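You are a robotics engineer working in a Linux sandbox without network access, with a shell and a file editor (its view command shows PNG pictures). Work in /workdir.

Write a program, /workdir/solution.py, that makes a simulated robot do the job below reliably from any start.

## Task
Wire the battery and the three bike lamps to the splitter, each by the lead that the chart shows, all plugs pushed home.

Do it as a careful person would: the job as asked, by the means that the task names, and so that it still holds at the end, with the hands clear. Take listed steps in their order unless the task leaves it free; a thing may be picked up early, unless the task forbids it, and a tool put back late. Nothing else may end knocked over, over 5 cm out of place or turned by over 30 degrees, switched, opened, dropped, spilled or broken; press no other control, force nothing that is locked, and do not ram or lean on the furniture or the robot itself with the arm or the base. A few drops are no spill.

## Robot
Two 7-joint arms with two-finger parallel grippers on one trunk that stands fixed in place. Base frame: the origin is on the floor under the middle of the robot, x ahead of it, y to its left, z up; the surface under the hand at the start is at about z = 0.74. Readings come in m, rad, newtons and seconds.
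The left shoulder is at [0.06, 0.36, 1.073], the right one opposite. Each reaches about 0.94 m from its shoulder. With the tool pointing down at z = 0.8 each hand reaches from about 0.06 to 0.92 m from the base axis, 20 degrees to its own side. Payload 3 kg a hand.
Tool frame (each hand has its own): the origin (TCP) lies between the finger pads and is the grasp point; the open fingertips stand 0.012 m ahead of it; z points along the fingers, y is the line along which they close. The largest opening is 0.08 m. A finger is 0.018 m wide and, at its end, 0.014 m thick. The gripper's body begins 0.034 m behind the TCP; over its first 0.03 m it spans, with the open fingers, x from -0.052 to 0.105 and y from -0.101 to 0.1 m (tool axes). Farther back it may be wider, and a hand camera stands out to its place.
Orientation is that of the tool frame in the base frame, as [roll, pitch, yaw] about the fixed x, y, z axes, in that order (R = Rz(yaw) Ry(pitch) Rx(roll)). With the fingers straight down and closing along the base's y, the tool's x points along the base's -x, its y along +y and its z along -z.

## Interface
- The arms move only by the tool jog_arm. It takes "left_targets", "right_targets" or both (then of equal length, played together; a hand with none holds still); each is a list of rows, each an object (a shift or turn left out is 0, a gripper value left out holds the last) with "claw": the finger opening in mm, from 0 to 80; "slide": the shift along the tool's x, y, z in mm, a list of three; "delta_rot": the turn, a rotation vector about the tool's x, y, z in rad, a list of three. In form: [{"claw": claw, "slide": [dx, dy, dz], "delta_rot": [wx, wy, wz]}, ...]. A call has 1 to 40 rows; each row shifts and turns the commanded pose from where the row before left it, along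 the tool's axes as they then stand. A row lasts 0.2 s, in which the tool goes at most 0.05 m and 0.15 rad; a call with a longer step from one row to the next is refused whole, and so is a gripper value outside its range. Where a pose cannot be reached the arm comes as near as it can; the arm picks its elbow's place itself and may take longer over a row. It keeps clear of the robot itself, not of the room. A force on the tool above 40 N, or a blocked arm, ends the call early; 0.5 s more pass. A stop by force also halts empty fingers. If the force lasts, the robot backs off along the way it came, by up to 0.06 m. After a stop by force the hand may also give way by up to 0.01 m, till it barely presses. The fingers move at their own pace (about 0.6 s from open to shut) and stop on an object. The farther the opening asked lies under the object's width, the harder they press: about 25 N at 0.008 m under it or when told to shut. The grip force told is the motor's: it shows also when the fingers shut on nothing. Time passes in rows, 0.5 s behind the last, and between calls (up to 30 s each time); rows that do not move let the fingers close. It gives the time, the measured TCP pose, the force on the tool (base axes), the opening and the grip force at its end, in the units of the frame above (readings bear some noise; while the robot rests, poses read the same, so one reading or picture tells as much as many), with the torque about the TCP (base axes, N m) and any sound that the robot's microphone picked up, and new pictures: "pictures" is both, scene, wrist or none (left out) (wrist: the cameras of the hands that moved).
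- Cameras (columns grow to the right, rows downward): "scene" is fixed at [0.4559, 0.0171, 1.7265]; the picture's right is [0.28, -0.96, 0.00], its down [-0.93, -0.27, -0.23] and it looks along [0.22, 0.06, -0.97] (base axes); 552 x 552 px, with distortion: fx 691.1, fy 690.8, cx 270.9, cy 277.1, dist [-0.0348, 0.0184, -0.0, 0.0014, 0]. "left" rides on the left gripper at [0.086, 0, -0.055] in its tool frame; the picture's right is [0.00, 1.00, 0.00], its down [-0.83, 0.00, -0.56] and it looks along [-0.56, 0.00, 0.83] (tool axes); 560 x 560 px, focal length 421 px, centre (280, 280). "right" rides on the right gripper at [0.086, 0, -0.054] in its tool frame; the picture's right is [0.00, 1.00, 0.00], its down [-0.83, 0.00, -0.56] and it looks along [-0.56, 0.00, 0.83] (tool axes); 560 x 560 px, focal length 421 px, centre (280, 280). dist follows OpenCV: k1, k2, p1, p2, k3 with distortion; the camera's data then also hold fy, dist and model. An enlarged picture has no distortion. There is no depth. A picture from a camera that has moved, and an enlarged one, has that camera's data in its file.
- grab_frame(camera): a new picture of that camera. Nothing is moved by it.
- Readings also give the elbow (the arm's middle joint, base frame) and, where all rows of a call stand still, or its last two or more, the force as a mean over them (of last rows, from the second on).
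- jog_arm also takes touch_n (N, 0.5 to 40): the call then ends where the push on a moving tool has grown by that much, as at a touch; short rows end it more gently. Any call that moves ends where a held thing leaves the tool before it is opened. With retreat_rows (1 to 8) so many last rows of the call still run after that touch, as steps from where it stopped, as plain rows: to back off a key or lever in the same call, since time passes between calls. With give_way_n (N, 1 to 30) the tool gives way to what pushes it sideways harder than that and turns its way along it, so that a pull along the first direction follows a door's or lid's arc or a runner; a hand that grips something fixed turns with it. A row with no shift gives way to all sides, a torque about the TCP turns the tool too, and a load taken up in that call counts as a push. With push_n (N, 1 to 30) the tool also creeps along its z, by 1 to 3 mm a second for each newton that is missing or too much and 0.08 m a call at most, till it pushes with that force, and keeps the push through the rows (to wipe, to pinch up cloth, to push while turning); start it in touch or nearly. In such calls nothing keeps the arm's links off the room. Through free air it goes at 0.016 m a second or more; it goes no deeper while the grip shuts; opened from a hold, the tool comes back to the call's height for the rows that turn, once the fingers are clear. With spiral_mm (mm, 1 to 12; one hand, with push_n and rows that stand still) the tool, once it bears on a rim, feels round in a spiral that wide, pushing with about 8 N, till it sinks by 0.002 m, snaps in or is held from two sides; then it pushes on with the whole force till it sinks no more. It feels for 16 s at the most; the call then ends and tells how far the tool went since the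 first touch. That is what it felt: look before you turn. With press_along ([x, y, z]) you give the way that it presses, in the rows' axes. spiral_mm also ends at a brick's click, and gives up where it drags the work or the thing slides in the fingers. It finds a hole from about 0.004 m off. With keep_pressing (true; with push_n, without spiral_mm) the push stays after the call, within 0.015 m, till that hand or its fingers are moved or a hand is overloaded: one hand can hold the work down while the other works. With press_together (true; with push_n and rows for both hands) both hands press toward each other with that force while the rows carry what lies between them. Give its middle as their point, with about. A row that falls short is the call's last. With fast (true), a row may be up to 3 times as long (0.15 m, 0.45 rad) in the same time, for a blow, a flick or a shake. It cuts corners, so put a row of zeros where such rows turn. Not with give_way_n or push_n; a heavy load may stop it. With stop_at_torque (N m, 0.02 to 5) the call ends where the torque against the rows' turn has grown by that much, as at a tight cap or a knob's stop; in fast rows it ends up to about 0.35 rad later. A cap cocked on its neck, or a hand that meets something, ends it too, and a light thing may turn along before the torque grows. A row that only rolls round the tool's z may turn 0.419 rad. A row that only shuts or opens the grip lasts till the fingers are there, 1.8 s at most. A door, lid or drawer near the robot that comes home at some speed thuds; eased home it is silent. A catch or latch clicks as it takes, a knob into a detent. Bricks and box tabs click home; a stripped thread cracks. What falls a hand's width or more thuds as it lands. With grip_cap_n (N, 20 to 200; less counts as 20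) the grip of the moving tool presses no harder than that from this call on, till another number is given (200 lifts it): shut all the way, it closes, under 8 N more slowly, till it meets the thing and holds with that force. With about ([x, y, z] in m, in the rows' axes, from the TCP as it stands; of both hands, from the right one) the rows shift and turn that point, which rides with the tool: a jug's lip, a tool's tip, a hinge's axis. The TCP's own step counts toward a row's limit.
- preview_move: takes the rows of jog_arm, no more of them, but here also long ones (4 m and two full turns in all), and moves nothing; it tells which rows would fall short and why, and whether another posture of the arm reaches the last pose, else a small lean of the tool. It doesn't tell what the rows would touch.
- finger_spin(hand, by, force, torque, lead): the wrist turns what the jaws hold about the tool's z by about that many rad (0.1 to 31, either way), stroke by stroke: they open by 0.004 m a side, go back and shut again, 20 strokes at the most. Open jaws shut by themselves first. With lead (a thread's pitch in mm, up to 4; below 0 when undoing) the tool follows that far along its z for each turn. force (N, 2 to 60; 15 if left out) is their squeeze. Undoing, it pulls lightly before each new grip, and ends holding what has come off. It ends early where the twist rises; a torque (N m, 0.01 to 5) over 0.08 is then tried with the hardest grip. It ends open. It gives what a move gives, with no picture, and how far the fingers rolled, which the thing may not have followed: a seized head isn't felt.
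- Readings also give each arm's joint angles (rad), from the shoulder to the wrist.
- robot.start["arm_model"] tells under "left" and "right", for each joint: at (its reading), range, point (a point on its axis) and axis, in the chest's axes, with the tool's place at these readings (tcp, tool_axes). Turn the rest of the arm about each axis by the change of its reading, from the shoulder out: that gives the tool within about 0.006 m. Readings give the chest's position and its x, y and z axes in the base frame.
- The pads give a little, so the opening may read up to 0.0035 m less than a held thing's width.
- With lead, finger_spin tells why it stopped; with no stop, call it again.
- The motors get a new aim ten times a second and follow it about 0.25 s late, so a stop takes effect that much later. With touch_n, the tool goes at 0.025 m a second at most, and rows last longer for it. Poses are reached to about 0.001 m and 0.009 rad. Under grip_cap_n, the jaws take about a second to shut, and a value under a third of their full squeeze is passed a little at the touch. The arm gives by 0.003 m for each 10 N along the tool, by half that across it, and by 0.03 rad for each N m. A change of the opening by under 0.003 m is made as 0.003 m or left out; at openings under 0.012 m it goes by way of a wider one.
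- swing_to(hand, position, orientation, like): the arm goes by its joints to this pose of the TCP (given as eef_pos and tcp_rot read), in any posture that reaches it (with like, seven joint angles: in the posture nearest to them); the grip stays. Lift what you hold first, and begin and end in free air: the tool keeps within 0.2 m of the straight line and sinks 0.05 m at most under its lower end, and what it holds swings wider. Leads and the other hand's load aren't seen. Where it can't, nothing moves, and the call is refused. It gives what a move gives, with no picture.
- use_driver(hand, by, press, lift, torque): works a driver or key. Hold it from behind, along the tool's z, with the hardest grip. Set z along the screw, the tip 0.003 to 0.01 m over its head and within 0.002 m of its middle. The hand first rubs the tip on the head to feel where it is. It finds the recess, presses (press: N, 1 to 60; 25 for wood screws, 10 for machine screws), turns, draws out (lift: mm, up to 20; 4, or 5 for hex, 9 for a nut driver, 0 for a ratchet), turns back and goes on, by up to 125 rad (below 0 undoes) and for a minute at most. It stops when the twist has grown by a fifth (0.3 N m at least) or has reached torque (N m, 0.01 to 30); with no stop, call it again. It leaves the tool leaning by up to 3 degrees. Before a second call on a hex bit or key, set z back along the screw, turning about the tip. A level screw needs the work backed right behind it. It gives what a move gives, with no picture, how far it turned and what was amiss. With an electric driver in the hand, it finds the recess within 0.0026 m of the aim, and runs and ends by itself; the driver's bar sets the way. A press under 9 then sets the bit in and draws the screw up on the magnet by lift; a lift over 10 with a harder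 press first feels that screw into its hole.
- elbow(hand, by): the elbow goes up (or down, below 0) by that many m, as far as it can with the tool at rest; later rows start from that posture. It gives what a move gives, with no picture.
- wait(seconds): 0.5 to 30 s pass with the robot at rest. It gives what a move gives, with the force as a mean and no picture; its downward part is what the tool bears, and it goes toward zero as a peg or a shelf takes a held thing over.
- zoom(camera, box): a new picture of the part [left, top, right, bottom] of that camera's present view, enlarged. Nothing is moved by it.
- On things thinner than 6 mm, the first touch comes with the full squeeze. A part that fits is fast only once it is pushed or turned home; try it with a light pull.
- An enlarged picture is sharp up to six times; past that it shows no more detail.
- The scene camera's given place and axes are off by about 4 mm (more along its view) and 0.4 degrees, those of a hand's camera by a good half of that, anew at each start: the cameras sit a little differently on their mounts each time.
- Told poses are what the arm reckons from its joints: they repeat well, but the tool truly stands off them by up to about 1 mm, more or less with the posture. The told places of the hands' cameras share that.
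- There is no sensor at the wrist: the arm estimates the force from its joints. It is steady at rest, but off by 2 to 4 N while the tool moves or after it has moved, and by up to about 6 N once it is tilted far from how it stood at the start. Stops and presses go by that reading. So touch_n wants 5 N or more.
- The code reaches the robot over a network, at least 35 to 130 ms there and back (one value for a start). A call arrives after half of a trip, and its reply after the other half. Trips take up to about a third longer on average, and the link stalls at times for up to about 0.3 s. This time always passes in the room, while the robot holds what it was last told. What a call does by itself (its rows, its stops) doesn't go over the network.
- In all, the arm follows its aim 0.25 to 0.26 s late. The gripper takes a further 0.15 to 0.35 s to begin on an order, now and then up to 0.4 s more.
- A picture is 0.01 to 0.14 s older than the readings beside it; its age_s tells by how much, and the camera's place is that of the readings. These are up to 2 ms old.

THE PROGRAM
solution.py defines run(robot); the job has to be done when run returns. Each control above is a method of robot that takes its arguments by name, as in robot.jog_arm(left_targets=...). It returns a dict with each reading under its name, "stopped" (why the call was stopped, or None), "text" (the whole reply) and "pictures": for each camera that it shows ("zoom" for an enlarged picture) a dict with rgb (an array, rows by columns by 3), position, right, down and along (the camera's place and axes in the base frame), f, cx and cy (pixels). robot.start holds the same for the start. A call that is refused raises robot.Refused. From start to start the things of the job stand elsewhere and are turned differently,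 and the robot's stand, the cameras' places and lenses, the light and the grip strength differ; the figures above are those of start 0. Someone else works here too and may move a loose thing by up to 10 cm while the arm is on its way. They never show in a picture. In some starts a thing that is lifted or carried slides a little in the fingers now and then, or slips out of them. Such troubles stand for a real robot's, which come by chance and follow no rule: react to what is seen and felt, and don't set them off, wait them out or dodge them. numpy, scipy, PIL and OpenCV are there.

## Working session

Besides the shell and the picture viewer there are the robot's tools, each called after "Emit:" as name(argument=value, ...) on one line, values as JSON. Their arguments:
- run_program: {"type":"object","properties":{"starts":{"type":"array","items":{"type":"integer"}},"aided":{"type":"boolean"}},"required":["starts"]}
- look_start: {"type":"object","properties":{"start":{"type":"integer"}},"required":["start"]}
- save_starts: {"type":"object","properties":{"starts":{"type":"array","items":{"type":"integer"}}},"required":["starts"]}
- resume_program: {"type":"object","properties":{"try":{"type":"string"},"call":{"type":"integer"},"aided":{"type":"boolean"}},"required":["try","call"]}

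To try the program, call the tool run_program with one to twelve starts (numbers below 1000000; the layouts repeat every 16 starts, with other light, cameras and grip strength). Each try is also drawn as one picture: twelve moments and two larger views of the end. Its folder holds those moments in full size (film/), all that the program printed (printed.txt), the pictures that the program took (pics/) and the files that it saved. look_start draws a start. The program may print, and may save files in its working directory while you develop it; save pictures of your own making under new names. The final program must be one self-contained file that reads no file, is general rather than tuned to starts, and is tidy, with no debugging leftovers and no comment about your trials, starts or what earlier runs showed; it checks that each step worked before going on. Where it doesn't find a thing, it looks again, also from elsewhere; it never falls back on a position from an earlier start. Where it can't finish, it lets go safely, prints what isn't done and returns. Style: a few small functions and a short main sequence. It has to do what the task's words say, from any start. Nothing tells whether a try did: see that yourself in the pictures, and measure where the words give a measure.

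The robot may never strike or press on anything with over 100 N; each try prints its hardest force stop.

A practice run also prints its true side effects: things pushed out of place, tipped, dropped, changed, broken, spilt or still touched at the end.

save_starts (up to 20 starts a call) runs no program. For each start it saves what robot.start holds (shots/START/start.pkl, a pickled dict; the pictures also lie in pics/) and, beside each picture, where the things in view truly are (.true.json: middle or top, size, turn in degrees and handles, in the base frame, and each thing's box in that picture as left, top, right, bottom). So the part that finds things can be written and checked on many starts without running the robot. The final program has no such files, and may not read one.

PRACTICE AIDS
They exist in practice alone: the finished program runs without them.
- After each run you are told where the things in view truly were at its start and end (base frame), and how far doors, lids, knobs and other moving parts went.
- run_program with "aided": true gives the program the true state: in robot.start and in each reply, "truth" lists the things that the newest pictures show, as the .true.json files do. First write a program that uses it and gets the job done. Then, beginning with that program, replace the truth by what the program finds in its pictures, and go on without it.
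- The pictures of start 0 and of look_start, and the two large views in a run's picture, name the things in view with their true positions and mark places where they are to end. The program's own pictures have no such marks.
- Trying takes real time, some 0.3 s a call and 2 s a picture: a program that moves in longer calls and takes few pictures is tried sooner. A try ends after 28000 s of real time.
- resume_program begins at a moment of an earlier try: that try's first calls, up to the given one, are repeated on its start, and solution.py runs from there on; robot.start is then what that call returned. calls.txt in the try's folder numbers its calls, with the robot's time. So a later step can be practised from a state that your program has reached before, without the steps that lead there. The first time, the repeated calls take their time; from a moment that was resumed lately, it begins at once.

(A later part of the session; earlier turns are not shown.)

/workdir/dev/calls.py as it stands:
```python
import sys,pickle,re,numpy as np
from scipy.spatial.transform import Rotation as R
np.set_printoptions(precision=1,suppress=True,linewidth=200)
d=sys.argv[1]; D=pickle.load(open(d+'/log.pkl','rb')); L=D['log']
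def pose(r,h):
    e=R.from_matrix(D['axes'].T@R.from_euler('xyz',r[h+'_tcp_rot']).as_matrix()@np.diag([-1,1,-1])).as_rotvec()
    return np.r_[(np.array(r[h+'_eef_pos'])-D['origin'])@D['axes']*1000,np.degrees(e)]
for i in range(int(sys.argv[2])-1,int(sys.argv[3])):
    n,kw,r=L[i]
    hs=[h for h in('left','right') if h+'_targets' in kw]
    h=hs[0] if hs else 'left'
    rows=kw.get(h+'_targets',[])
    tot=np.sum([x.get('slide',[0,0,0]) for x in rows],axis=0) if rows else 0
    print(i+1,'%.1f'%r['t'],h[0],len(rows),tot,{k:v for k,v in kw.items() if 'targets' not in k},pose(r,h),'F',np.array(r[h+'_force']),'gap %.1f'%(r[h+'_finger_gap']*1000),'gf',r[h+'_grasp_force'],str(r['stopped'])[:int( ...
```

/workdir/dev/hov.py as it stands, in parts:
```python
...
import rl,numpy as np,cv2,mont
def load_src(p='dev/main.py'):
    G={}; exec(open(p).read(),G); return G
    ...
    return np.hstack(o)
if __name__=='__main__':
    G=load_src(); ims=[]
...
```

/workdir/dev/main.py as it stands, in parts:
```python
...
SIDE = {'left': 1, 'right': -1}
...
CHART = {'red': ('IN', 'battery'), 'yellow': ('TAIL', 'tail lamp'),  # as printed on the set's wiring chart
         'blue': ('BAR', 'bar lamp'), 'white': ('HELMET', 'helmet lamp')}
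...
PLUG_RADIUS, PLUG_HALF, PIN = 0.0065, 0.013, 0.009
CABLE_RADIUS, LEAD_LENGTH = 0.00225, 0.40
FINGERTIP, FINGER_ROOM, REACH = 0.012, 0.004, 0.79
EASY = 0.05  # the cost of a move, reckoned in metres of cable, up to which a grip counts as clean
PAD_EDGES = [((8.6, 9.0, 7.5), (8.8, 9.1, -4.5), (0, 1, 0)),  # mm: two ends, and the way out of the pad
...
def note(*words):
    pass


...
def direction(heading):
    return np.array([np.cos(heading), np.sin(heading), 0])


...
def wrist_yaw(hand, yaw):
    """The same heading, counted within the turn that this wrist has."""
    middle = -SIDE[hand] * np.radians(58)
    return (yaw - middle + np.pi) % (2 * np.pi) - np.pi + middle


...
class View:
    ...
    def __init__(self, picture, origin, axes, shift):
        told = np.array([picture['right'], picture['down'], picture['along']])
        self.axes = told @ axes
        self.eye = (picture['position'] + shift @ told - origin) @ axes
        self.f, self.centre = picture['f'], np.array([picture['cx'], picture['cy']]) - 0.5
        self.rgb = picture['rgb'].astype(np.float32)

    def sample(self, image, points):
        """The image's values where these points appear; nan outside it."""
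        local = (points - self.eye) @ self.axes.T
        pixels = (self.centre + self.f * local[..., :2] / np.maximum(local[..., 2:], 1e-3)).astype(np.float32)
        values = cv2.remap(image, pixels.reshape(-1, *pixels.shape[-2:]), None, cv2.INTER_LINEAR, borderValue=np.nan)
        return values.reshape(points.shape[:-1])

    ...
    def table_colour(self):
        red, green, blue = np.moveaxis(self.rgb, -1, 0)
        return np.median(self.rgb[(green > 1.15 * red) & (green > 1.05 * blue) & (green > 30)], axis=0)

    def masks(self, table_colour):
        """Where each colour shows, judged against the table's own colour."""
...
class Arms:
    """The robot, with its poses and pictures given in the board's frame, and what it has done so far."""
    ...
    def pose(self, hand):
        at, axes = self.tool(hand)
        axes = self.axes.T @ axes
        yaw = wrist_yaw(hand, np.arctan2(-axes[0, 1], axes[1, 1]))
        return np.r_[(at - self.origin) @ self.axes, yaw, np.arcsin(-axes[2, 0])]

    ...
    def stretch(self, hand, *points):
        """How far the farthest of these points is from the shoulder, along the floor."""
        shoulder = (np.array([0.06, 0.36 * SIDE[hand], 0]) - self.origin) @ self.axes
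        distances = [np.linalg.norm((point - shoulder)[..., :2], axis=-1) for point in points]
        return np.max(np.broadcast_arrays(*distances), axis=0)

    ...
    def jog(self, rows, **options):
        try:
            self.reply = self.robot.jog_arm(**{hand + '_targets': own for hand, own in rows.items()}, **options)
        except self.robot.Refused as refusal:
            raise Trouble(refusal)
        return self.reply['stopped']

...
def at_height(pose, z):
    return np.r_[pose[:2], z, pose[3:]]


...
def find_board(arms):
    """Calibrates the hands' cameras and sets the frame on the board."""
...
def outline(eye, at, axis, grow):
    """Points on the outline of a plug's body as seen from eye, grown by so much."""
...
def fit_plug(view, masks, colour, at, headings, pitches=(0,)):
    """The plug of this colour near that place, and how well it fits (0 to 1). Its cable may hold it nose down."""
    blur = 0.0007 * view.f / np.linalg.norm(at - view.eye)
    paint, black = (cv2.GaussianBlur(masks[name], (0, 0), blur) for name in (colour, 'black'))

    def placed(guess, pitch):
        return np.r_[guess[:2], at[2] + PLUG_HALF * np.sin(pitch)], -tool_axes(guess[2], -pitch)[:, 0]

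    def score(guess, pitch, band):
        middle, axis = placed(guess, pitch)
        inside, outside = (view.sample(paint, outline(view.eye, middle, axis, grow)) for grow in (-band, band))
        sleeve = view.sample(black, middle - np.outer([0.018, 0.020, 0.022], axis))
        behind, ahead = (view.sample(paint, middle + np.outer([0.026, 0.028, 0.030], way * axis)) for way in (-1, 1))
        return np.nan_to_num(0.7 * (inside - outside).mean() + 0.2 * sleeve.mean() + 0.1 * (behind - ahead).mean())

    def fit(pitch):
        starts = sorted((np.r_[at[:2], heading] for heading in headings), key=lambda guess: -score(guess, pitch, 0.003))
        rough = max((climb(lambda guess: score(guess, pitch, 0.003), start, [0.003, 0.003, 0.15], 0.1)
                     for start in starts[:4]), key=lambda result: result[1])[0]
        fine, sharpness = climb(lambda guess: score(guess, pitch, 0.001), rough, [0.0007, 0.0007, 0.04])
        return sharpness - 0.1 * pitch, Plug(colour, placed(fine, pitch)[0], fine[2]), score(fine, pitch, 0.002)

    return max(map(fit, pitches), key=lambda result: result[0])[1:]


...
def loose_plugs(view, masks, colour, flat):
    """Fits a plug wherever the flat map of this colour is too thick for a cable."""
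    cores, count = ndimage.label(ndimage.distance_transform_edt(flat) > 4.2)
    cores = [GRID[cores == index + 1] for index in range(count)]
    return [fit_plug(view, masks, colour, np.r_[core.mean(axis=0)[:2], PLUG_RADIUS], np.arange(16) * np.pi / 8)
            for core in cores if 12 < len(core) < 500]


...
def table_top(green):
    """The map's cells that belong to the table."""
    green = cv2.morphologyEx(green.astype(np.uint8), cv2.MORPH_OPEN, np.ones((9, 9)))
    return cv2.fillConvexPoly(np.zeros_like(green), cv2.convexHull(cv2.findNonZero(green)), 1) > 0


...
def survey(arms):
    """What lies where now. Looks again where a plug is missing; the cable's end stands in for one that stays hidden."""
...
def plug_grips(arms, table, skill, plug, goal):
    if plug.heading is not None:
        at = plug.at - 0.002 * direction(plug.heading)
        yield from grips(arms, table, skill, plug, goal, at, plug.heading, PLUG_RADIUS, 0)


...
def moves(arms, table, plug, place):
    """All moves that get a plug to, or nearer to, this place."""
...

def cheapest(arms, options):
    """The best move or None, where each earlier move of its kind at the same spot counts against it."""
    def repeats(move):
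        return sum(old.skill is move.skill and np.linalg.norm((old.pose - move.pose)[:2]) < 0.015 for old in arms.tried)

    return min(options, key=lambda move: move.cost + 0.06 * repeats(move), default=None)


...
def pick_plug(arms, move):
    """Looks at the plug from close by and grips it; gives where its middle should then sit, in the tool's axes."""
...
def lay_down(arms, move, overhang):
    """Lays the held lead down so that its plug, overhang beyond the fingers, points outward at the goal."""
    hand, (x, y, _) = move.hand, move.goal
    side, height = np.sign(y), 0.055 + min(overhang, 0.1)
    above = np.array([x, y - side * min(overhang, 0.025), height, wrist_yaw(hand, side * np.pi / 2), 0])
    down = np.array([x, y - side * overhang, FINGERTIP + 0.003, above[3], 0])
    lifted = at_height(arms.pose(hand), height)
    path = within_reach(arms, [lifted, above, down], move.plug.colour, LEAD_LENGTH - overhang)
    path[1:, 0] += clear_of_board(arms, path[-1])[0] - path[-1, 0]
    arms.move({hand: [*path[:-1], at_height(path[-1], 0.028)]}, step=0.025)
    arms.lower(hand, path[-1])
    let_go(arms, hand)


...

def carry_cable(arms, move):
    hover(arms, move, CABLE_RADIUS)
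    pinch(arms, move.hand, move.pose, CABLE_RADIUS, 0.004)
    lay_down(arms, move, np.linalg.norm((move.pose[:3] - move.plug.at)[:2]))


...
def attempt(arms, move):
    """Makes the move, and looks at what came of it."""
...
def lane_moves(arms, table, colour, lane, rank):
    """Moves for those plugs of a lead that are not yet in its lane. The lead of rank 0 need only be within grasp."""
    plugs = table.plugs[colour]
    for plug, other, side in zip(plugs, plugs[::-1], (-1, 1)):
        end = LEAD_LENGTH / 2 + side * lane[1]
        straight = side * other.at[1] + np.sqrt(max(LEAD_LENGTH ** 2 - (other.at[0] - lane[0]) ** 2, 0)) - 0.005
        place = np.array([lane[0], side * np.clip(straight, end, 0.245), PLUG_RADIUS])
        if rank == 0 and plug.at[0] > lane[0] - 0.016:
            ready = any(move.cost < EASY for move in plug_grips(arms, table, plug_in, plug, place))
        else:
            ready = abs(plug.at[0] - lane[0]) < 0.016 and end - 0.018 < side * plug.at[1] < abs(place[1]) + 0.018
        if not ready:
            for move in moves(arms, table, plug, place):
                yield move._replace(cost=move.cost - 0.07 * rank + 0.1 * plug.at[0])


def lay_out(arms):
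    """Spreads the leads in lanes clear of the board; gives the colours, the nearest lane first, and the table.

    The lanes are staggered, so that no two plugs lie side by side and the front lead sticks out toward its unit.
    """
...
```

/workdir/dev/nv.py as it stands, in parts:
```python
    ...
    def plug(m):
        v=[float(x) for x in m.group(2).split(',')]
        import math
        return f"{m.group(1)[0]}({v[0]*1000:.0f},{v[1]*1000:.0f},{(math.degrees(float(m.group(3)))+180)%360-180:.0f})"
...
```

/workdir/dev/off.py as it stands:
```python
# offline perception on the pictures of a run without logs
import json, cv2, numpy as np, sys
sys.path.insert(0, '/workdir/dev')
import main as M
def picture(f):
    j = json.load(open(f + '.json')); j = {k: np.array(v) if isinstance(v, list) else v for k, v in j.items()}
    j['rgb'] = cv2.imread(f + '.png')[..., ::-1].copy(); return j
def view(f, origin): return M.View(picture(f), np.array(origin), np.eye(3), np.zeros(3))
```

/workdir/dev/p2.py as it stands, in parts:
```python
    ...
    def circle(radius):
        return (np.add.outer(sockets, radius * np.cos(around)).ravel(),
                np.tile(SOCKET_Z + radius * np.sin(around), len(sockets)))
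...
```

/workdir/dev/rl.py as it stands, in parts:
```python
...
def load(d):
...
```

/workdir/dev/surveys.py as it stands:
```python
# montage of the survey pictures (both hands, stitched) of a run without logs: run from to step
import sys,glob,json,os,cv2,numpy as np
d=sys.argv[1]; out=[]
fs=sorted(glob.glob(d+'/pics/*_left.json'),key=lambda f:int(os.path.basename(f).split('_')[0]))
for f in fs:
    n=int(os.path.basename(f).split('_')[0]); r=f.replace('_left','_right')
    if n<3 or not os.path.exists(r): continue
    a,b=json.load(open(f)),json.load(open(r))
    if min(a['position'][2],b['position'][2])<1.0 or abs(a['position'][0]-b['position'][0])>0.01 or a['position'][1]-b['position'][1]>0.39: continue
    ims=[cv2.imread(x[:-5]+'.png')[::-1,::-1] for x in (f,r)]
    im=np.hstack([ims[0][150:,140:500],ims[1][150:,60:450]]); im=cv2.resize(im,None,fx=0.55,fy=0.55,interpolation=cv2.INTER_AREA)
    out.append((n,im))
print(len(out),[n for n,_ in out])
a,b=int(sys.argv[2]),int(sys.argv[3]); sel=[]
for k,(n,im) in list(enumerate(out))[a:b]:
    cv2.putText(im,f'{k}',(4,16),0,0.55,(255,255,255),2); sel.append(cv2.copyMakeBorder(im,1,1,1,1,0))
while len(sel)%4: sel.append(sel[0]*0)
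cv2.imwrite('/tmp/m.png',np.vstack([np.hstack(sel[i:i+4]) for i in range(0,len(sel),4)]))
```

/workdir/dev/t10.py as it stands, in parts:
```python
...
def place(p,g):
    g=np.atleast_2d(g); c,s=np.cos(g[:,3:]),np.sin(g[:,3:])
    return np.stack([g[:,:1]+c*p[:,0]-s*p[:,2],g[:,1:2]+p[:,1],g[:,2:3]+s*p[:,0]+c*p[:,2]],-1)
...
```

```bash
cd /workdir && cp dev/main.py dev/main_v4.py && python - <<'EOF'
s=open('dev/main.py').read()
def rep(a,b):
    global s
    assert s.count(a)==1,(a,s.count(a)); s=s.replace(a,b)
rep("FINGERTIP, FINGER_ROOM, REACH = 0.012, 0.004, 0.79\n","FINGERTIP, FINGER_ROOM, REACH, HIGH_REACH = 0.012, 0.004, 0.79, 0.72\n")
rep("    lifted = at_height(arms.pose(hand), height)\n","    lifted = at_height(arms.pose(hand), max(arms.pose(hand)[2], height))\n")
rep('''def carry_cable(arms, move):''','''def over_far_end(move):
    """The pose that lets the move's lead hang free over the far end of its lane."""
    x, y, _ = move.goal
    side = np.sign(y)
    return np.array([x, y - side * (LEAD_LENGTH - 0.03), LEAD_LENGTH + 0.02, wrist_yaw(move.hand, side * np.pi / 2), 0])


def draw_out(arms, move):
    """Lifts a lead right up by one plug, which draws its other end out from under the rest, and lays it down anew."""
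    pick_plug(arms, move)
    far = over_far_end(move)
    arms.move({move.hand: [at_height(arms.pose(move.hand), far[2]), far]}, step=0.02)
    lay_down(arms, move, 0)


def carry_cable(arms, move):''')
rep('''        if rank == 0 and plug.at[0] > lane[0] - 0.016:
            ready = any(move.cost < EASY for move in plug_grips(arms, table, plug_in, plug, place))
        else:
            ready = abs(plug.at[0] - lane[0]) < 0.016 and end - 0.018 < side * plug.at[1] < abs(place[1]) + 0.018
        if not ready:
            for move in moves(arms, table, plug, place):
                yield move._replace(cost=move.cost - 0.07 * rank + 0.1 * plug.at[0])
''','''        ready = abs(plug.at[0] - lane[0]) < 0.016 and end - 0.018 < side * plug.at[1] < abs(place[1]) + 0.018
        if rank == 0 and plug.at[0] > lane[0] - 0.016:
            ready = any(ready or move.cost < EASY for move in plug_grips(arms, table, plug_in, plug, place))
        if plug.heading is None:
            options = unburying_moves(arms, table, plug, other, place)
        else:
            options = [] if ready else moves(arms, table, plug, place)
        for move in options:
            yield move._replace(cost=move.cost - 0.07 * rank + 0.1 * plug.at[0])
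''')
rep('''def cheapest(arms, options):''','''def unburying_moves(arms, table, plug, other, place):
    """Moves that get a plug which lies under another lead to this place, at best by drawing on its other plug."""
    for move in plug_grips(arms, table, draw_out, other, place - (0, np.sign(place[1]) * LEAD_LENGTH, 0)):
        if arms.stretch(move.hand, other.at, over_far_end(move)[:3]) < HIGH_REACH:
            yield move._replace(cost=move.cost + 0.05)
    yield from (move._replace(cost=move.cost + 0.15) for move in moves(arms, table, plug, place))


def cheapest(arms, options):''')
open('dev/main.py','w').write(s)
EOF
cat > dev/layonly.py <<'EOF'

def _run(robot):
    arms = Arms(robot)
    arms.jog({h: [{'claw': 80}] for h in SIDE})
    find_board(arms)
    lay_out(arms)
EOF
cat dev/main.py dev/dbg.py dev/layonly.py > solution.py; sed -n 68,80p runs/041_start105/calls.txt | tr '\n' ';'
```

```text
68 174.7 s jog_arm;69 175.8 s jog_arm;70 178.9 s jog_arm;71 180.1 s jog_arm;72 182.1 s jog_arm;73 185.3 s jog_arm;74 186.8 s jog_arm;75 188.0 s jog_arm;76 191.0 s jog_arm;77 192.7 s jog_arm;78 197.8 s jog_arm;79 198.8 s jog_arm;80 202.8 s jog_arm;
```

Emit:
resume_program(try="041_start105", call=94)

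```text
start 105: the program ran to its end; ended at 237 s after 1 calls; force stops 0; side effects: none; picture: runs/047_start105/film.png
truly, at the start (base frame, m): blue lead middle [0.584, -0.057, 0.743]; blue plug middle [0.566, 0.143, 0.747], turned 17.0 degrees; blue plug middle [0.581, -0.258, 0.746], turned -178.0 degrees; red lead middle [0.575, 0.049, 0.744]; red plug middle [0.583, 0.25, 0.746], turned 0.0 degrees; red plug middle [0.548, -0.15, 0.746], turned 166.0 degrees; white lead middle [0.495, -0.089, 0.743]; white plug middle [0.527, 0.11, 0.746], turned -15.0 degrees; white plug middle [0.478, -0.29, 0.746], turned 175.0 degrees; yellow lead middle [0.488, 0.03, 0.743]; yellow plug middle [0.52, 0.229, 0.747], turned -9.0 degrees; yellow plug middle [0.457, -0.17, 0.747], turned 171.0 degrees; pedal platform middle [0.627, 0.41, 0.81], turned -90.0 degrees; spindle nut middle [0.544, 0.44, 0.763], turned -90.0 degrees
truly, at the end (base frame, m): blue lead middle [0.468, -0.102, 0.746]; blue plug middle [0.461, 0.098, 0.747], turned 175.0 degrees; blue plug middle [0.499, -0.3, 0.746], turned 16.0 degrees; red lead middle [0.457, 0.007, 0.748]; red plug middle [0.445, 0.208, 0.747], turned -176.0 degrees; red plug middle [0.454, -0.195, 0.747], turned -5.0 degrees; white lead middle [0.425, -0.045, 0.743]; white plug middle [0.421, 0.156, 0.747], turned 0.0 degrees; white plug middle [0.424, -0.247, 0.747], turned 178.0 degrees; yellow lead middle [0.39, 0.001, 0.743]; yellow plug middle [0.386, 0.203, 0.747], turned 0.0 degrees; yellow plug middle [0.389, -0.2, 0.747], turned 179.0 degrees; pedal platform middle [0.627, 0.41, 0.81], turned -90.0 degrees; spindle nut middle [0.544, 0.44, 0.763], turned -90.0 degrees
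CRASH in find_board
    shifts = [[camera_shift(arms, hand) for hand in SIDE]]
               ~~~~~~~~~~~~^^^^^^^^^^^^
  File "solution.py", line 230, in camera_shift
    view = View(arms.reply['pictures'][hand], *arms.tool(hand), np.zeros(3))
                ~~~~~~~~~~~~~~~~~~~~~~^^^^^^
KeyError: 'left'
```

```bash
cd /workdir && cat runs/047_start105/notes.txt | cut -c1-200; python dev/surveys.py runs/047_start105 0 12
```

```text
[237s #1] Traceback (most recent call last):
  File "solution.py", line 938, in run
    try: _run(_Spy(robot))
         ~~~~^^^^^^^^^^^^^
  File "solution.py", line 946, in _run
    find_board(arms)
    ~~~~~~~~~~^^^^^^
  File "solution.py", line 282, in find_board
    shifts = [[camera_shift(arms, hand) for hand in SIDE]]
               ~~~~~~~~~~~~^^^^^^^^^^^^
  File "solution.py", line 230, in camera_shift
    view = View(arms.reply['pictures'][hand], *arms.tool(hand), np.zeros(3))
                ~~~~~~~~~~~~~~~~~~~~~~^^^^^^
KeyError: 'left'

0 []Traceback (most recent call last):
  File "/workdir/dev/surveys.py", line 18, in <module>
    cv2.imwrite('/tmp/m.png',np.vstack([np.hstack(sel[i:i+4]) for i in range(0,len(sel),4)]))
                             ~~~~~~~~~^^^^^^^^^^^^^^^^^^^^^^^^^^^^^^^^^^^^^^^^^^^^^^^^^^^^^^
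    return _nx.concatenate(arrs, 0, dtype=dtype, casting=casting)
           ~~~~~~~~~~~~~~~^^^^^^^^^^^^^^^^^^^^^^^^^^^^^^^^^^^^^^^
ValueError: need at least one array to concatenate
```

View /tmp/m.png

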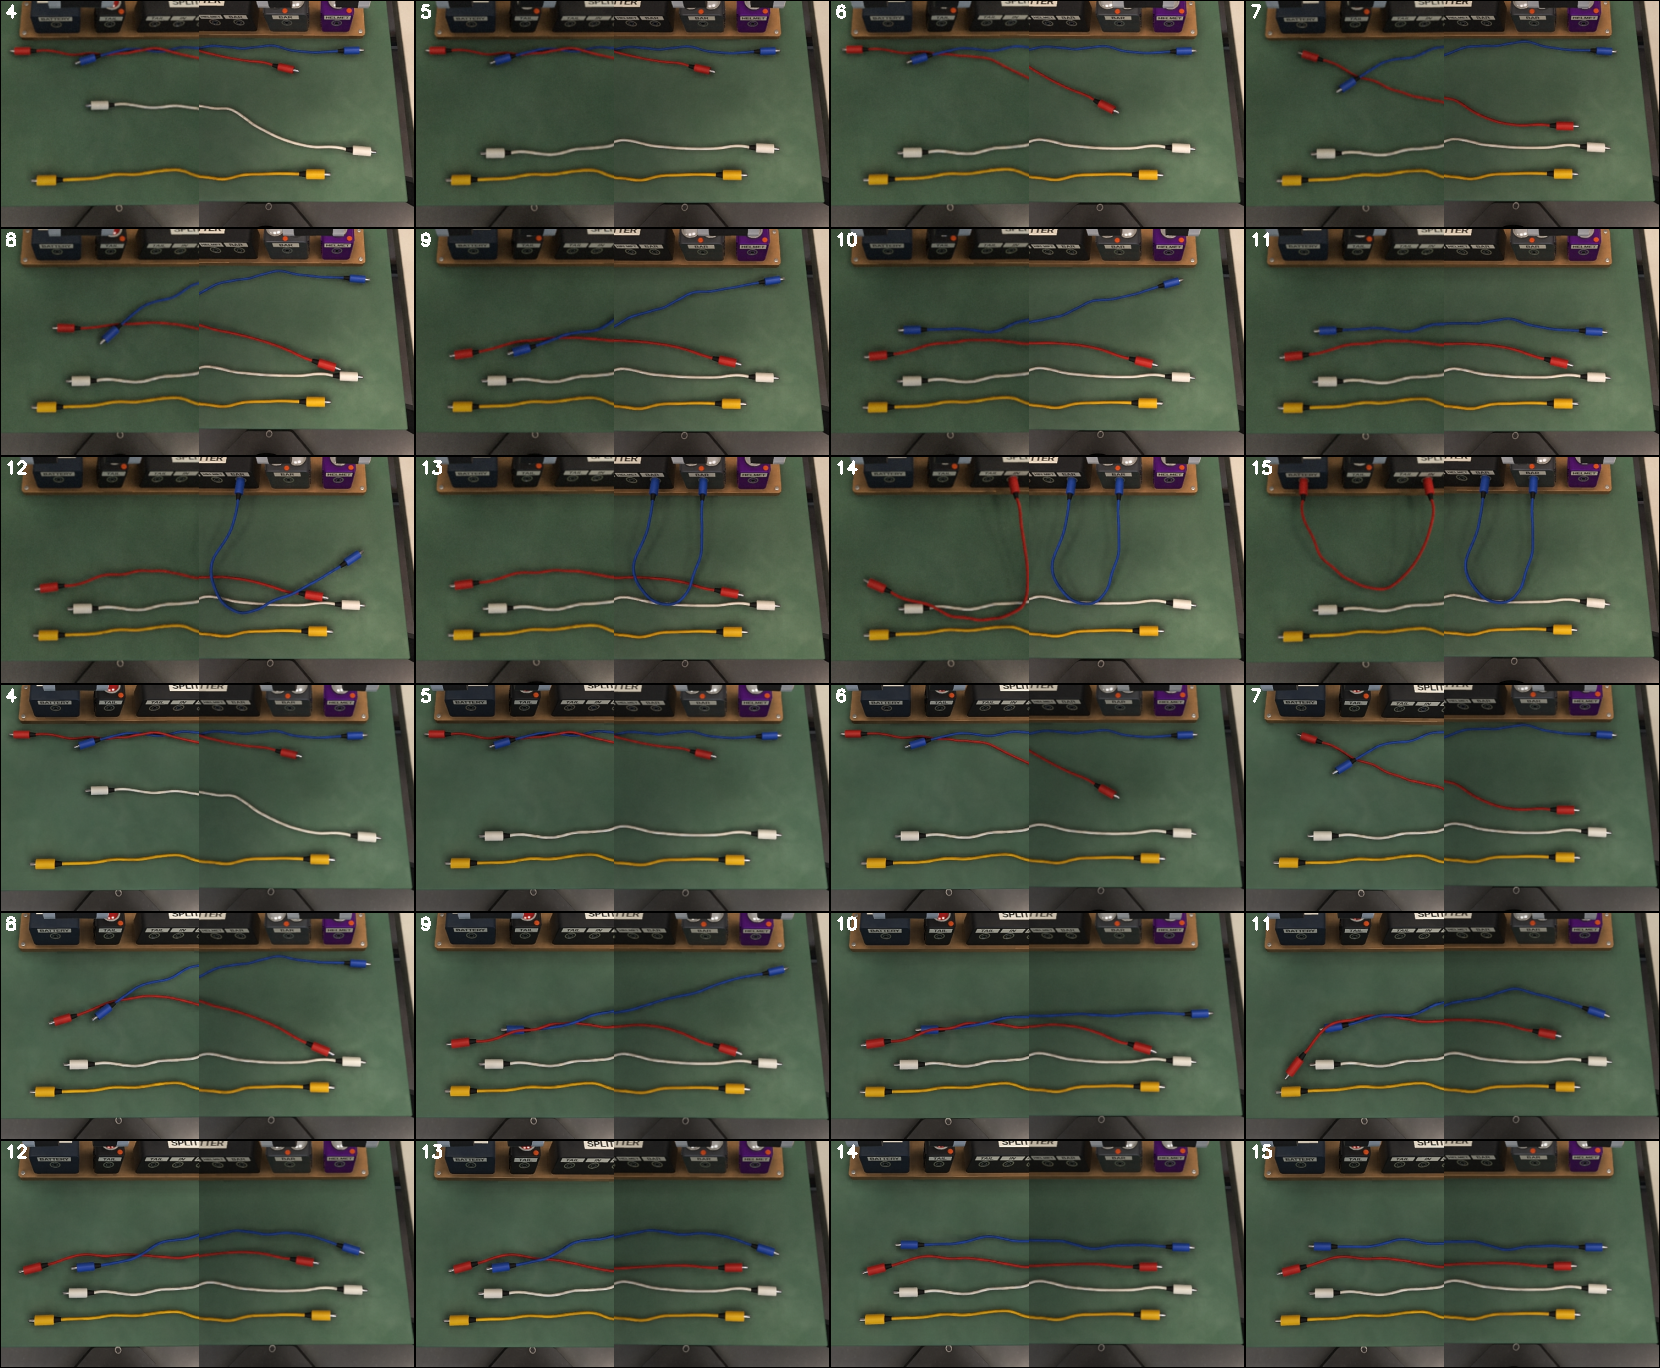

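```bash
cd /workdir && cat > dev/layonly.py <<'EOF'

def _run(robot):
    arms = Arms(robot)
    arms.jog({h: [{'claw': 80}, {}, {}] for h in SIDE}, pictures='wrist')
    find_board(arms)
    lay_out(arms)
EOF
grep -c "def draw_out" dev/main.py; cat dev/main.py dev/dbg.py dev/layonly.py > solution.py
```

```text
1
```

Emit:
resume_program(try="041_start105", call=94)

```text
start 105: the program ran to its end; ended at 331 s after 41 calls; force stops 0; side effects: none; picture: runs/048_start105/film.png
truly, at the start (base frame, m): blue lead middle [0.584, -0.057, 0.743]; blue plug middle [0.566, 0.143, 0.747], turned 17.0 degrees; blue plug middle [0.581, -0.258, 0.746], turned -178.0 degrees; red lead middle [0.575, 0.049, 0.744]; red plug middle [0.583, 0.25, 0.746], turned 0.0 degrees; red plug middle [0.548, -0.15, 0.746], turned 166.0 degrees; white lead middle [0.495, -0.089, 0.743]; white plug middle [0.527, 0.11, 0.746], turned -15.0 degrees; white plug middle [0.478, -0.29, 0.746], turned 175.0 degrees; yellow lead middle [0.488, 0.03, 0.743]; yellow plug middle [0.52, 0.229, 0.747], turned -9.0 degrees; yellow plug middle [0.457, -0.17, 0.747], turned 171.0 degrees; pedal platform middle [0.627, 0.41, 0.81], turned -90.0 degrees; spindle nut middle [0.544, 0.44, 0.763], turned -90.0 degrees
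truly, at the end (base frame, m): blue lead middle [0.479, -0.045, 0.744]; blue plug middle [0.489, 0.156, 0.747], turned -1.0 degrees; blue plug middle [0.476, -0.247, 0.747], turned -180.0 degrees; red lead middle [0.472, 0.002, 0.746]; red plug middle [0.464, 0.203, 0.747], turned -171.0 degrees; red plug middle [0.454, -0.198, 0.747], turned -8.0 degrees; white lead middle [0.425, -0.045, 0.743]; white plug middle [0.421, 0.156, 0.747], turned 0.0 degrees; white plug middle [0.424, -0.247, 0.747], turned 178.0 degrees; yellow lead middle [0.39, 0.001, 0.743]; yellow plug middle [0.386, 0.203, 0.747], turned 0.0 degrees; yellow plug middle [0.389, -0.2, 0.747], turned 179.0 degrees; pedal platform middle [0.627, 0.41, 0.81], turned -90.0 degrees; wiring chart middle [0.801, -0.035, 0.873], turned -86.0 degrees
```

```bash
cd /workdir && d=$(ls -d runs/* | tail -1); echo $d; cat $d/notes.txt | cut -c1-200
```

```text
runs/048_start105
[242s #3] board [ 0.61  -0.018  0.74   0.   ] 0.5016 (array([ 0.6122, -0.0209,  0.7401,  0.0008]), array([ 0.6118, -0.0197,  0.7397,  0.0007])) (np.float64(0.5106409192085266), np.float64(0.4113660752
[245s #4] map 0 r(-159,-174,-94) r(-167,228,94) y(-224,-180,-93) y(-225,223,90) b(-113,-280,-73) b(-148,117,87) w(-188,-227,-94) w(-191,176,91)
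[245s #4] move carry_plug L c=0.06 b(-148,117,87) at(-148,115,87) to(-121,176)
[249s #5] hover [-2.5  1.8  3.2] 1.3061 0.7361
[253s #7] above 0.0008
[255s #8] gap 0.0117
[266s #13] look again
[268s #14] look again
[268s #14] map 1 r(-144,-111,-104) r(-170,277,116) y(-224,-179,-92) y(-226,223,89) b(-118,-224,-90) b(-115,190,?) w(-189,-227,-90) w(-191,176,90)
[268s #14] move carry_plug R c=-0.08 r(-170,277,116) at(-169,275,116) to(-156,245)
[273s #15] hover [-0.8  2.1  0. ] -0.1771 0.9431
[278s #17] above -0.0013
[279s #18] gap 0.0119
[290s #23] map 2 r(-148,-148,-105) r(-155,247,100) y(-224,-179,-92) y(-225,223,90) b(-120,-224,-90) b(-125,179,89) w(-188,-227,-92) w(-191,177,91)
[290s #23] move carry_plug R c=-0.07 r(-148,-148,-105) at(-147,-146,-105) to(-156,-176)
[295s #24] hover [-0.2 -1.5  0. ] -0.5864 0.9489
[299s #26] above 0.0003
[300s #27] gap 0.0119
[311s #32] map 3 r(-157,-177,-90) r(-151,225,91) y(-224,-179,-90) y(-225,223,90) b(-135,-225,-94) b(-139,178,90) w(-188,-227,-93) w(-191,177,91)
[311s #32] move carry_plug L c=0.06 b(-139,178,90) at(-139,176,90) to(-121,176)
[315s #33] hover [0.2 2.1 0. ] -0.3619 0.9631
[320s #35] above 0.0020
[321s #36] gap 0.0117
[331s #41] map 4 r(-159,-178,-98) r(-147,223,99) y(-224,-180,-91) y(-225,223,90) b(-136,-226,-91) b(-123,176,89) w(-188,-227,-95) w(-191,176,91)
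```

```bash
cd /workdir && cat > dev/forcedraw.py <<'EOF'

def _draw(arms, table, colour, index, x, stag):
    plug = table.plugs[colour][index]
    goal = np.array([x, stag + (0.2 if index else -0.2), PLUG_RADIUS])
    opts = [m for m in plug_grips(arms, table, draw_out, plug, goal) if arms.stretch(m.hand, plug.at, over_far_end(m)[:3]) < HIGH_REACH]
    if not opts:
        note('no option', colour, index); return table
    return attempt(arms, min(opts, key=lambda m: m.cost))
def _run(robot):
    arms = Arms(robot)
    arms.jog({h: [{'claw': 80}, {}, {}] for h in SIDE}, pictures='wrist')
    find_board(arms)
    table = survey(arms)
    table = _draw(arms, table, 'blue', 0, -0.121, -0.024)
    table = _draw(arms, table, 'red', 1, -0.156, 0.024)
    table = _draw(arms, table, 'white', 1, -0.191, -0.024)
    table = _draw(arms, table, 'yellow', 0, -0.226, 0.024)
EOF
cat dev/main.py dev/dbg.py dev/forcedraw.py > solution.py
```

```text
(no output)
```

Emit:
resume_program(try="033_start73", call=82)

```text
start 73: the program ran to its end; ended at 357 s after 48 calls; force stops 0; side effects: ls yellow lead b is still touched; picture: runs/049_start73/film.png
truly, at the start (base frame, m): blue lead middle [0.584, -0.057, 0.743]; blue plug middle [0.566, 0.142, 0.747], turned 17.0 degrees; blue plug middle [0.58, -0.259, 0.746], turned -178.0 degrees; red lead middle [0.575, 0.049, 0.744]; red plug middle [0.583, 0.25, 0.746], turned 0.0 degrees; red plug middle [0.548, -0.15, 0.746], turned 166.0 degrees; white lead middle [0.495, -0.089, 0.743]; white plug middle [0.527, 0.11, 0.746], turned -15.0 degrees; white plug middle [0.478, -0.29, 0.746], turned 175.0 degrees; yellow lead middle [0.488, 0.03, 0.743]; yellow plug middle [0.52, 0.229, 0.747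], turned -9.0 degrees; yellow plug middle [0.457, -0.17, 0.747], turned 171.0 degrees; pedal platform middle [0.627, 0.41, 0.81], turned -90.0 degrees; wiring chart middle [0.801, -0.035, 0.873], turned -86.0 degrees; orange t-shirt middle [0.527, -0.628, 0.742], its own corners (two of the hem, then the upper outer ends) [[0.758, -0.795, 0.742], [0.758, -0.462, 0.742], [0.412, -0.376, 0.743], [0.412, -0.88, 0.743]], the middle of its top edge [0.324, -0.628, 0.742], 100% lying open
truly, at the end (base frame, m): blue lead middle [0.484, -0.048, 0.745]; blue plug middle [0.477, 0.154, 0.747], turned -174.0 degrees; blue plug middle [0.482, -0.248, 0.747], turned 13.0 degrees; red lead middle [0.457, 0.003, 0.745]; red plug middle [0.455, 0.204, 0.747], turned 172.0 degrees; red plug middle [0.455, -0.198, 0.747], turned -2.0 degrees; white lead middle [0.387, -0.06, 0.744]; white plug middle [0.419, 0.139, 0.747], turned 1.0 degrees; white plug middle [0.367, -0.26, 0.747], turned 174.0 degrees; yellow lead middle [0.369, -0.202, 0.911]; yellow plug middle [0.366, -0.103, 0.752], turned 88.0 degrees; yellow plug middle [0.456, -0.231, 1.046], turned -90.0 degrees; pedal platform middle [0.627, 0.41, 0.81], turned -90.0 degrees; spindle nut middle [0.544, 0.44, 0.763], turned -90.0 degrees
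Trying again: a hand fell short
```

```bash
cd /workdir && d=$(ls -d runs/* | tail -1); echo $d; grep -v -E "board|above|gap" $d/notes.txt | cut -c1-200; python dev/surveys.py $d 0 8
```

```text
runs/049_start73
[225s #4] look again
[226s #5] look again
[226s #5] map 0 r(-169,-168,-106) r(-160,227,97) y(-221,-179,-90) y(-225,224,90) b(-118,-257,-88) b(-136,159,?) w(-188,-227,-91) w(-189,178,91)
[226s #5] move draw_out R c=0.00 b(-118,-257,-88) at(-118,-255,-88) to(-121,-224)
[231s #6] hover [ 0.4 -1.1  0. ] -0.0621 0.9489
[260s #16] map 1 r(-166,-172,-107) r(-153,226,102) y(-222,-179,-92) y(-225,224,90) b(-127,-228,-84) b(-130,175,94) w(-188,-227,-96) w(-189,178,91)
[260s #16] move draw_out L c=0.00 r(-153,226,102) at(-153,224,102) to(-156,224)
[265s #17] hover [0.9 0.3 0. ] -0.0600 0.9335
[294s #26] map 2 r(-155,-177,-90) r(-162,225,87) y(-221,-179,-92) y(-226,224,90) b(-130,-227,-77) b(-135,175,96) w(-188,-227,-97) w(-190,178,91)
[294s #26] move draw_out L c=0.03 w(-190,178,91) at(-190,176,91) to(-191,176)
[298s #27] unwound left [ 0.6 -0.  -0.2  2.2  0.1  1.2  0.4] [-125.   179.5  286.4    4.5 -258. ]
[301s #28] hover [0.9 1.  0. ] 0.4964 0.9290
[333s #38] map 3 r(-156,-177,-92) r(-157,225,81) y(-222,-179,-90) y(-225,224,90) b(-130,-226,-77) b(-135,176,95) w(-234,-224,-93) w(-188,178,92)
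[333s #38] move draw_out R c=0.04 y(-222,-179,-90) at(-222,-177,-90) to(-226,-176)
[337s #39] hover [ 0.3 -1.8  0. ] -0.6722 0.9188
[351s #44] trouble a hand fell short
[356s #47] look again
[357s #48] look again
[357s #48] map 4 r(-157,-179,-91) r(-157,226,80) y(-7,-221,?) y(-243,-74,76) b(-131,-230,104) b(-135,176,96) w(-245,-242,-98) w(-193,161,90)
5 [116, 130, 142, 156, 166]
```

View /tmp/m.png

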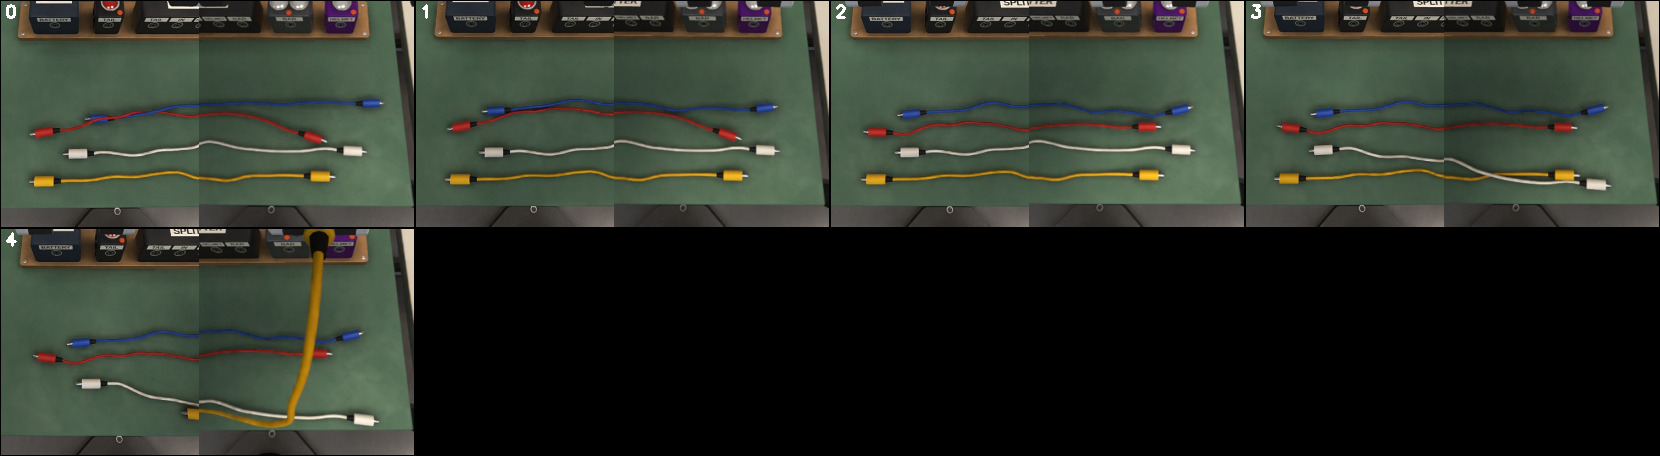

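```bash
cd /workdir && python dev/calls.py runs/049_start73 39 48 100; python - <<'EOF'
import pickle
L=pickle.load(open('/workdir/runs/049_start73/log.pkl','rb'))['log']
for i in (41,42,43): print(L[i][2]['right_joint angles'], L[i][2]['text'][:330].replace('\n',' | '))
EOF
```

```text
39 336.6 l 14 [ 95.5 319.3  -1.4] {'pictures': 'wrist'} [-219.7  499.7  301.1    0.     0.3   -0.1] F [-0.5 -0.1  0.8] gap 19.5 gf 0.1 None 
40 337.6 r 2 [-1.4  1.1 38.1] {'pictures': 'none'} [-221.1 -179.5   26.7    0.1   -0.3  -90.6] F [ 0.  -0.8  1. ] gap 19.5 gf 0.1 None 
41 340.8 r 13 [ 0.5 -0.2 12.7] {'touch_n': 6} [-220.8 -178.1   15.5    0.3    0.3  -91.1] F [ 0.1 -0.8  4. ] gap 19.5 gf 0.1 None 
42 342.0 r 1 [0 0 0] {} [-220.7 -178.    15.5    0.2    0.4  -91.1] F [ 0.3 -1.1  4.1] gap 11.5 gf 27.1 None 
43 350.1 r 40 [ 374.7   -9.1 -403.1] {'pictures': 'none'} [-225.6   86.9  418.5   -0.    -0.2  -90.3] F [-0.5  0.1 -0.4] gap 11.5 gf 26.9 None 
44 350.9 r 6 [107.1  -0.8  -1.6] {'pictures': 'none'} [-225.6   86.8  418.5   -0.    -0.2  -90.3] F [-0.7 -0.6 -0.5] gap 11.5 gf 27.1 None 
45 351.9 r 21 [  0.8   0.  390.5] {'pictures': 'none'} [-225.6   86.7  417.6   -0.    -0.2  -90.3] F [-0.5  0.  -0.5] gap 11.5 gf 26.8 None 
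46 352.7 r 20 [  0.9  -0.  389.6] {'pictures': 'none'} [-225.6   86.7  417.7   -0.    -0.2  -90.3] F [-0.5  0.  -0.6] gap 11.5 gf 26.6 None 
47 355.7 l 12 [ -95.9 -319.8    4.5] {'pictures': 'wrist'} [-124.5  180.6  284.5    0.2   14.4    0.2] F [0.9 0.1 1.5] gap 19.5 gf 0.0 None 
48 357.3 l 2 [ 37.1  29.6 -21.8] {'pictures': 'wrist'} [-154.   210.2  314.9    0.    15.2   -0.2] F [ 1.1 -1.4  0.1] gap 19.5 gf 0.0 None 
[-1.377, -0.754, 2.14, 2.616, 1.501, 0.621, 1.021] t: 342.0 | left_eef_pos: [0.3907, 0.4784, 1.0414] | left_tcp_rot: [3.141, -0.007, -3.142] | left_force: [1.1, -0.1, -0.9] | left_mean force: [1.24, -0.16, -1.03] | left_ft_torque: [-0.11, -0.02, 0.01] | left_finger_gap: 0.0195 | left_grasp_force: 0.1 | left_joint angles: [1.759, 0.984, -2.21, 2.651, 0.757, 1.318, -0.979] | left_elbow: [0.0808, 0.
[-0.7, -0.651, 1.295, 1.901, 0.623, 1.47, 2.03] t: 350.1 | left_eef_pos: [0.3907, 0.4784, 1.0414] | left_tcp_rot: [3.141, -0.007, -3.142] | left_force: [-0.2, -1.6, 0.0] | left_ft_torque: [0.09, -0.08, 0.02] | left_finger_gap: 0.0195 | left_grasp_force: 0.1 | left_joint angles: [1.759, 0.984, -2.21, 2.651, 0.757, 1.318, -0.979] | left_elbow: [0.0808, 0.1159, 1.2889] | right_eef_pos: [0.3855, 0
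[-0.7, -0.651, 1.295, 1.899, 0.623, 1.47, 2.03] t: 350.9 | left_eef_pos: [0.3908, 0.4784, 1.0414] | left_tcp_rot: [3.141, -0.007, -3.142] | left_force: [-0.2, -1.6, -0.3] | left_ft_torque: [0.09, -0.08, 0.02] | left_finger_gap: 0.0195 | left_grasp_force: 0.0 | left_joint angles: [1.759, 0.984, -2.21, 2.651, 0.757, 1.318, -0.979] | left_elbow: [0.0808, 0.1159, 1.2889] | right_eef_pos: [0.3855, 
```

```bash
cd /workdir && cp dev/main.py dev/main_drawout.py && cp dev/main_v4.py dev/main.py && cp dev/final_v4.py solution.py && cat > dev/cov.py <<'EOF'
# scores of plug fits in the survey pictures, with and without closing the paint map
import sys, glob, os, json, pickle; sys.path.insert(0, 'dev')
from off import *
from multiprocessing import Pool
from scipy import ndimage
def origin_of(d):
    # the first survey's camera poses tell the board's frame
    fs = sorted(glob.glob(d + '/pics/*_left.json'))
    for f in fs[3:]:
        a, b = json.load(open(f)), json.load(open(f.replace('_left', '_right')))
        if abs(a['position'][1] - b['position'][1] - 0.36) < 0.006 and a['position'][2] > 1.05:
            m = (np.array(a['position']) + b['position']) / 2
            return np.array([m[0] + 0.1935, m[1], 0.74])
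def job(a):
    d, f, o = a; res = []
    for hand in ('left', 'right'):
        v = view(f.replace('_left', '_' + hand)[:-5], o); m = v.masks(v.table_colour())
        green = v.sample(m['table'], M.GRID) > 0.5; top = M.table_top(green)
        for c in M.CHART:
            flat = (v.sample(m[c], M.GRID) > 0.5) & top
            shut = cv2.morphologyEx(flat.view(np.uint8), cv2.MORPH_CLOSE, cv2.getStructuringElement(cv2.MORPH_ELLIPSE, (9, 9))) > 0
            res.append((hand, c, [(p.at, p.heading, s) for p, s in M.loose_plugs(v, m, c, flat)], [(p.at, p.heading, s) for p, s in M.loose_plugs(v, m, c, shut)]))
    return f, res
if __name__ == '__main__':
    jobs = []
    for d in sys.argv[2:]:
        o = origin_of(d)
        for f in sorted(glob.glob(d + '/pics/*_left.json'))[3:]:
            r = f.replace('_left', '_right')
            if not os.path.exists(r): continue
            a, b = json.load(open(f)), json.load(open(r))
            if min(a['position'][2], b['position'][2]) > 1.05 and abs(a['position'][0] - b['position'][0]) < 0.01: jobs.append((d, f, o))
    print(len(jobs))
    with Pool(os.cpu_count()) as p: out = p.map(job, jobs, 4)
    pickle.dump((jobs, out), open(sys.argv[1], 'wb'))
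EOF
nproc; time OMP_NUM_THREADS=1 timeout 560 python dev/cov.py /tmp/cov.pkl runs/041_start105 runs/033_start73 runs/033_start82 runs/033_start83 runs/041_start96 runs/041_start103 runs/041_start102 runs/041_start94 runs/036_start98 runs/036_start91
```

```text
2
285
real	2m22.998s
user	4m38.633s
sys	0m4.221s
```

```bash
cd /workdir && cat > dev/cov2.py <<'EOF'
import sys, pickle; sys.path.insert(0, 'dev')
from off import *
jobs, out = pickle.load(open('/tmp/cov.pkl', 'rb')); tiles = []
for (d, f, o), (_, res) in zip(jobs, out):
    for c in M.CHART:
        old = [x for h, cc, a, b in res if cc == c for x in a if x[2] > 0.5]
        new = [(h,) + x for h, cc, a, b in res if cc == c for x in b]
        for x in old:
            if not any(np.linalg.norm(x[0] - y[1]) < 0.002 and y[3] > 0.5 for y in new): print('LOST', f[5:], c, x)
        for h, at, hd, s in new:
            if s > 0.25 and not any(np.linalg.norm(at - x[0]) < 0.012 for x in old):
                v = view(f.replace('_left', '_' + h)[:-5], o)
                px = lambda p: (lambda l: v.centre + v.f * l[:2] / l[2])((p - v.eye) @ v.axes.T)
                cx = px(at); im = cv2.warpAffine(v.rgb[..., ::-1].astype(np.uint8), np.array([[2.2, 0, 80 - 2.2 * cx[0]], [0, 2.2, 55 - 2.2 * cx[1]]]), (160, 110))
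                for q in M.outline(v.eye, at, M.direction(hd), 0.0007): cv2.circle(im, tuple(((px(q) - cx) * 2.2 + (80, 55)).astype(int)), 1, (255, 0, 255), -1)
                im = im[::-1, ::-1].copy(); cv2.putText(im, f"{s:.2f} {c[0]} {d.split('start')[1]}/{f[-13:-10]}{h[0]}", (2, 12), 0, 0.42, (255, 255, 255), 1); tiles.append((s, im))
tiles.sort(key=lambda t: -t[0]); print(len(tiles)); t = [x[1] for x in tiles[:80]]
while len(t) % 8: t.append(t[0] * 0)
cv2.imwrite('/tmp/m.png', np.vstack([np.hstack(t[i:i + 8]) for i in range(0, len(t), 8)]))
EOF
python dev/cov2.py
```

```text
27
```

View /tmp/m.png

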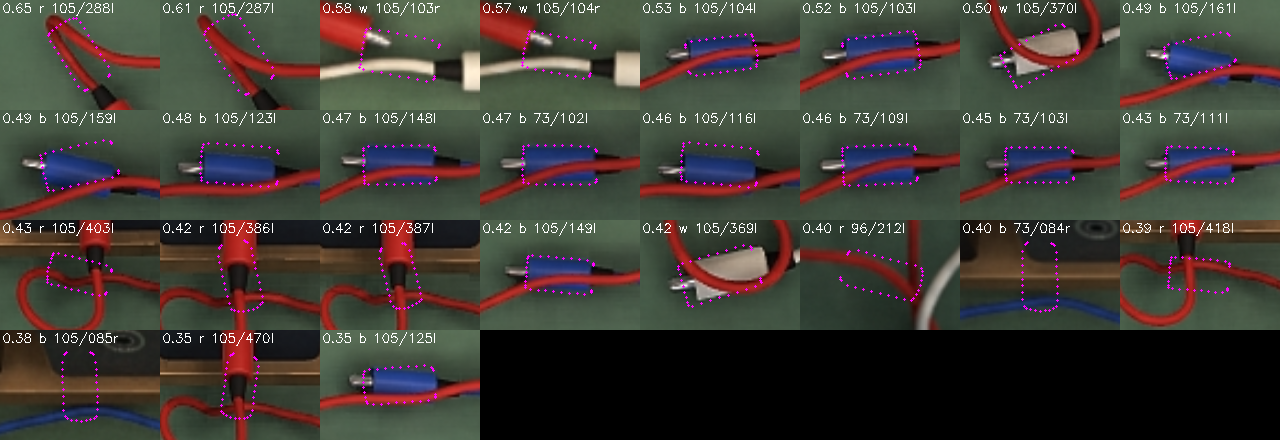

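```bash
cd /workdir && python - <<'EOF'
s=open('dev/main.py').read()
def rep(a,b):
    global s
    assert s.count(a)==1,(a,s.count(a)); s=s.replace(a,b)
rep('''    """The plug of this colour near that place, and how well it fits (0 to 1). Its cable may hold it nose down."""
    blur = 0.0007 * view.f / np.linalg.norm(at - view.eye)
    paint, black = (cv2.GaussianBlur(masks[name], (0, 0), blur) for name in (colour, 'black'))
''','''    """The plug of this colour near that place, and how well it fits (0 to 1).

    Its cable may hold it nose down, and other leads may hide parts of it, which then count for half.
    """
    blur = 0.0007 * view.f / np.linalg.norm(at - view.eye)
    others = cv2.dilate(sum(masks[name] for name in CHART if name != colour), None) * (1 - masks[colour])
    paint, filled, black = (cv2.GaussianBlur(mask, (0, 0), blur) for mask in
                            (masks[colour], masks[colour] + others / 2, np.maximum(masks['black'], others / 2)))
''')
rep('''        inside, outside = (view.sample(paint, outline(view.eye, middle, axis, grow)) for grow in (-band, band))
''','''        inside = view.sample(filled, outline(view.eye, middle, axis, -band))
        outside = view.sample(paint, outline(view.eye, middle, axis, band))
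''')
open('dev/main.py','w').write(s)
s=open('dev/cov.py').read()
s=s.replace("from multiprocessing","import main_v4 as OLD\nfrom multiprocessing").replace("in M.loose_plugs(v, m, c, flat)","in OLD.loose_plugs(v, m, c, flat)")
open('dev/cov.py','w').write(s)
EOF
time OMP_NUM_THREADS=1 timeout 560 python dev/cov.py /tmp/cov.pkl runs/041_start105 runs/033_start73 runs/033_start82 runs/033_start83 runs/041_start96 runs/041_start103 runs/041_start102 runs/041_start94 runs/036_start98 runs/036_start91; python dev/cov2.py | cut -c1-160
```

```text
285
LOST 041_start105/pics/275_left.json white (array([-0.19537183,  0.16805823,  0.0065    ]), np.float64(4.66632611068066), np.float32(0.57488984))
27
real	2m32.671s
user	4m58.130s
sys	0m4.422s
```

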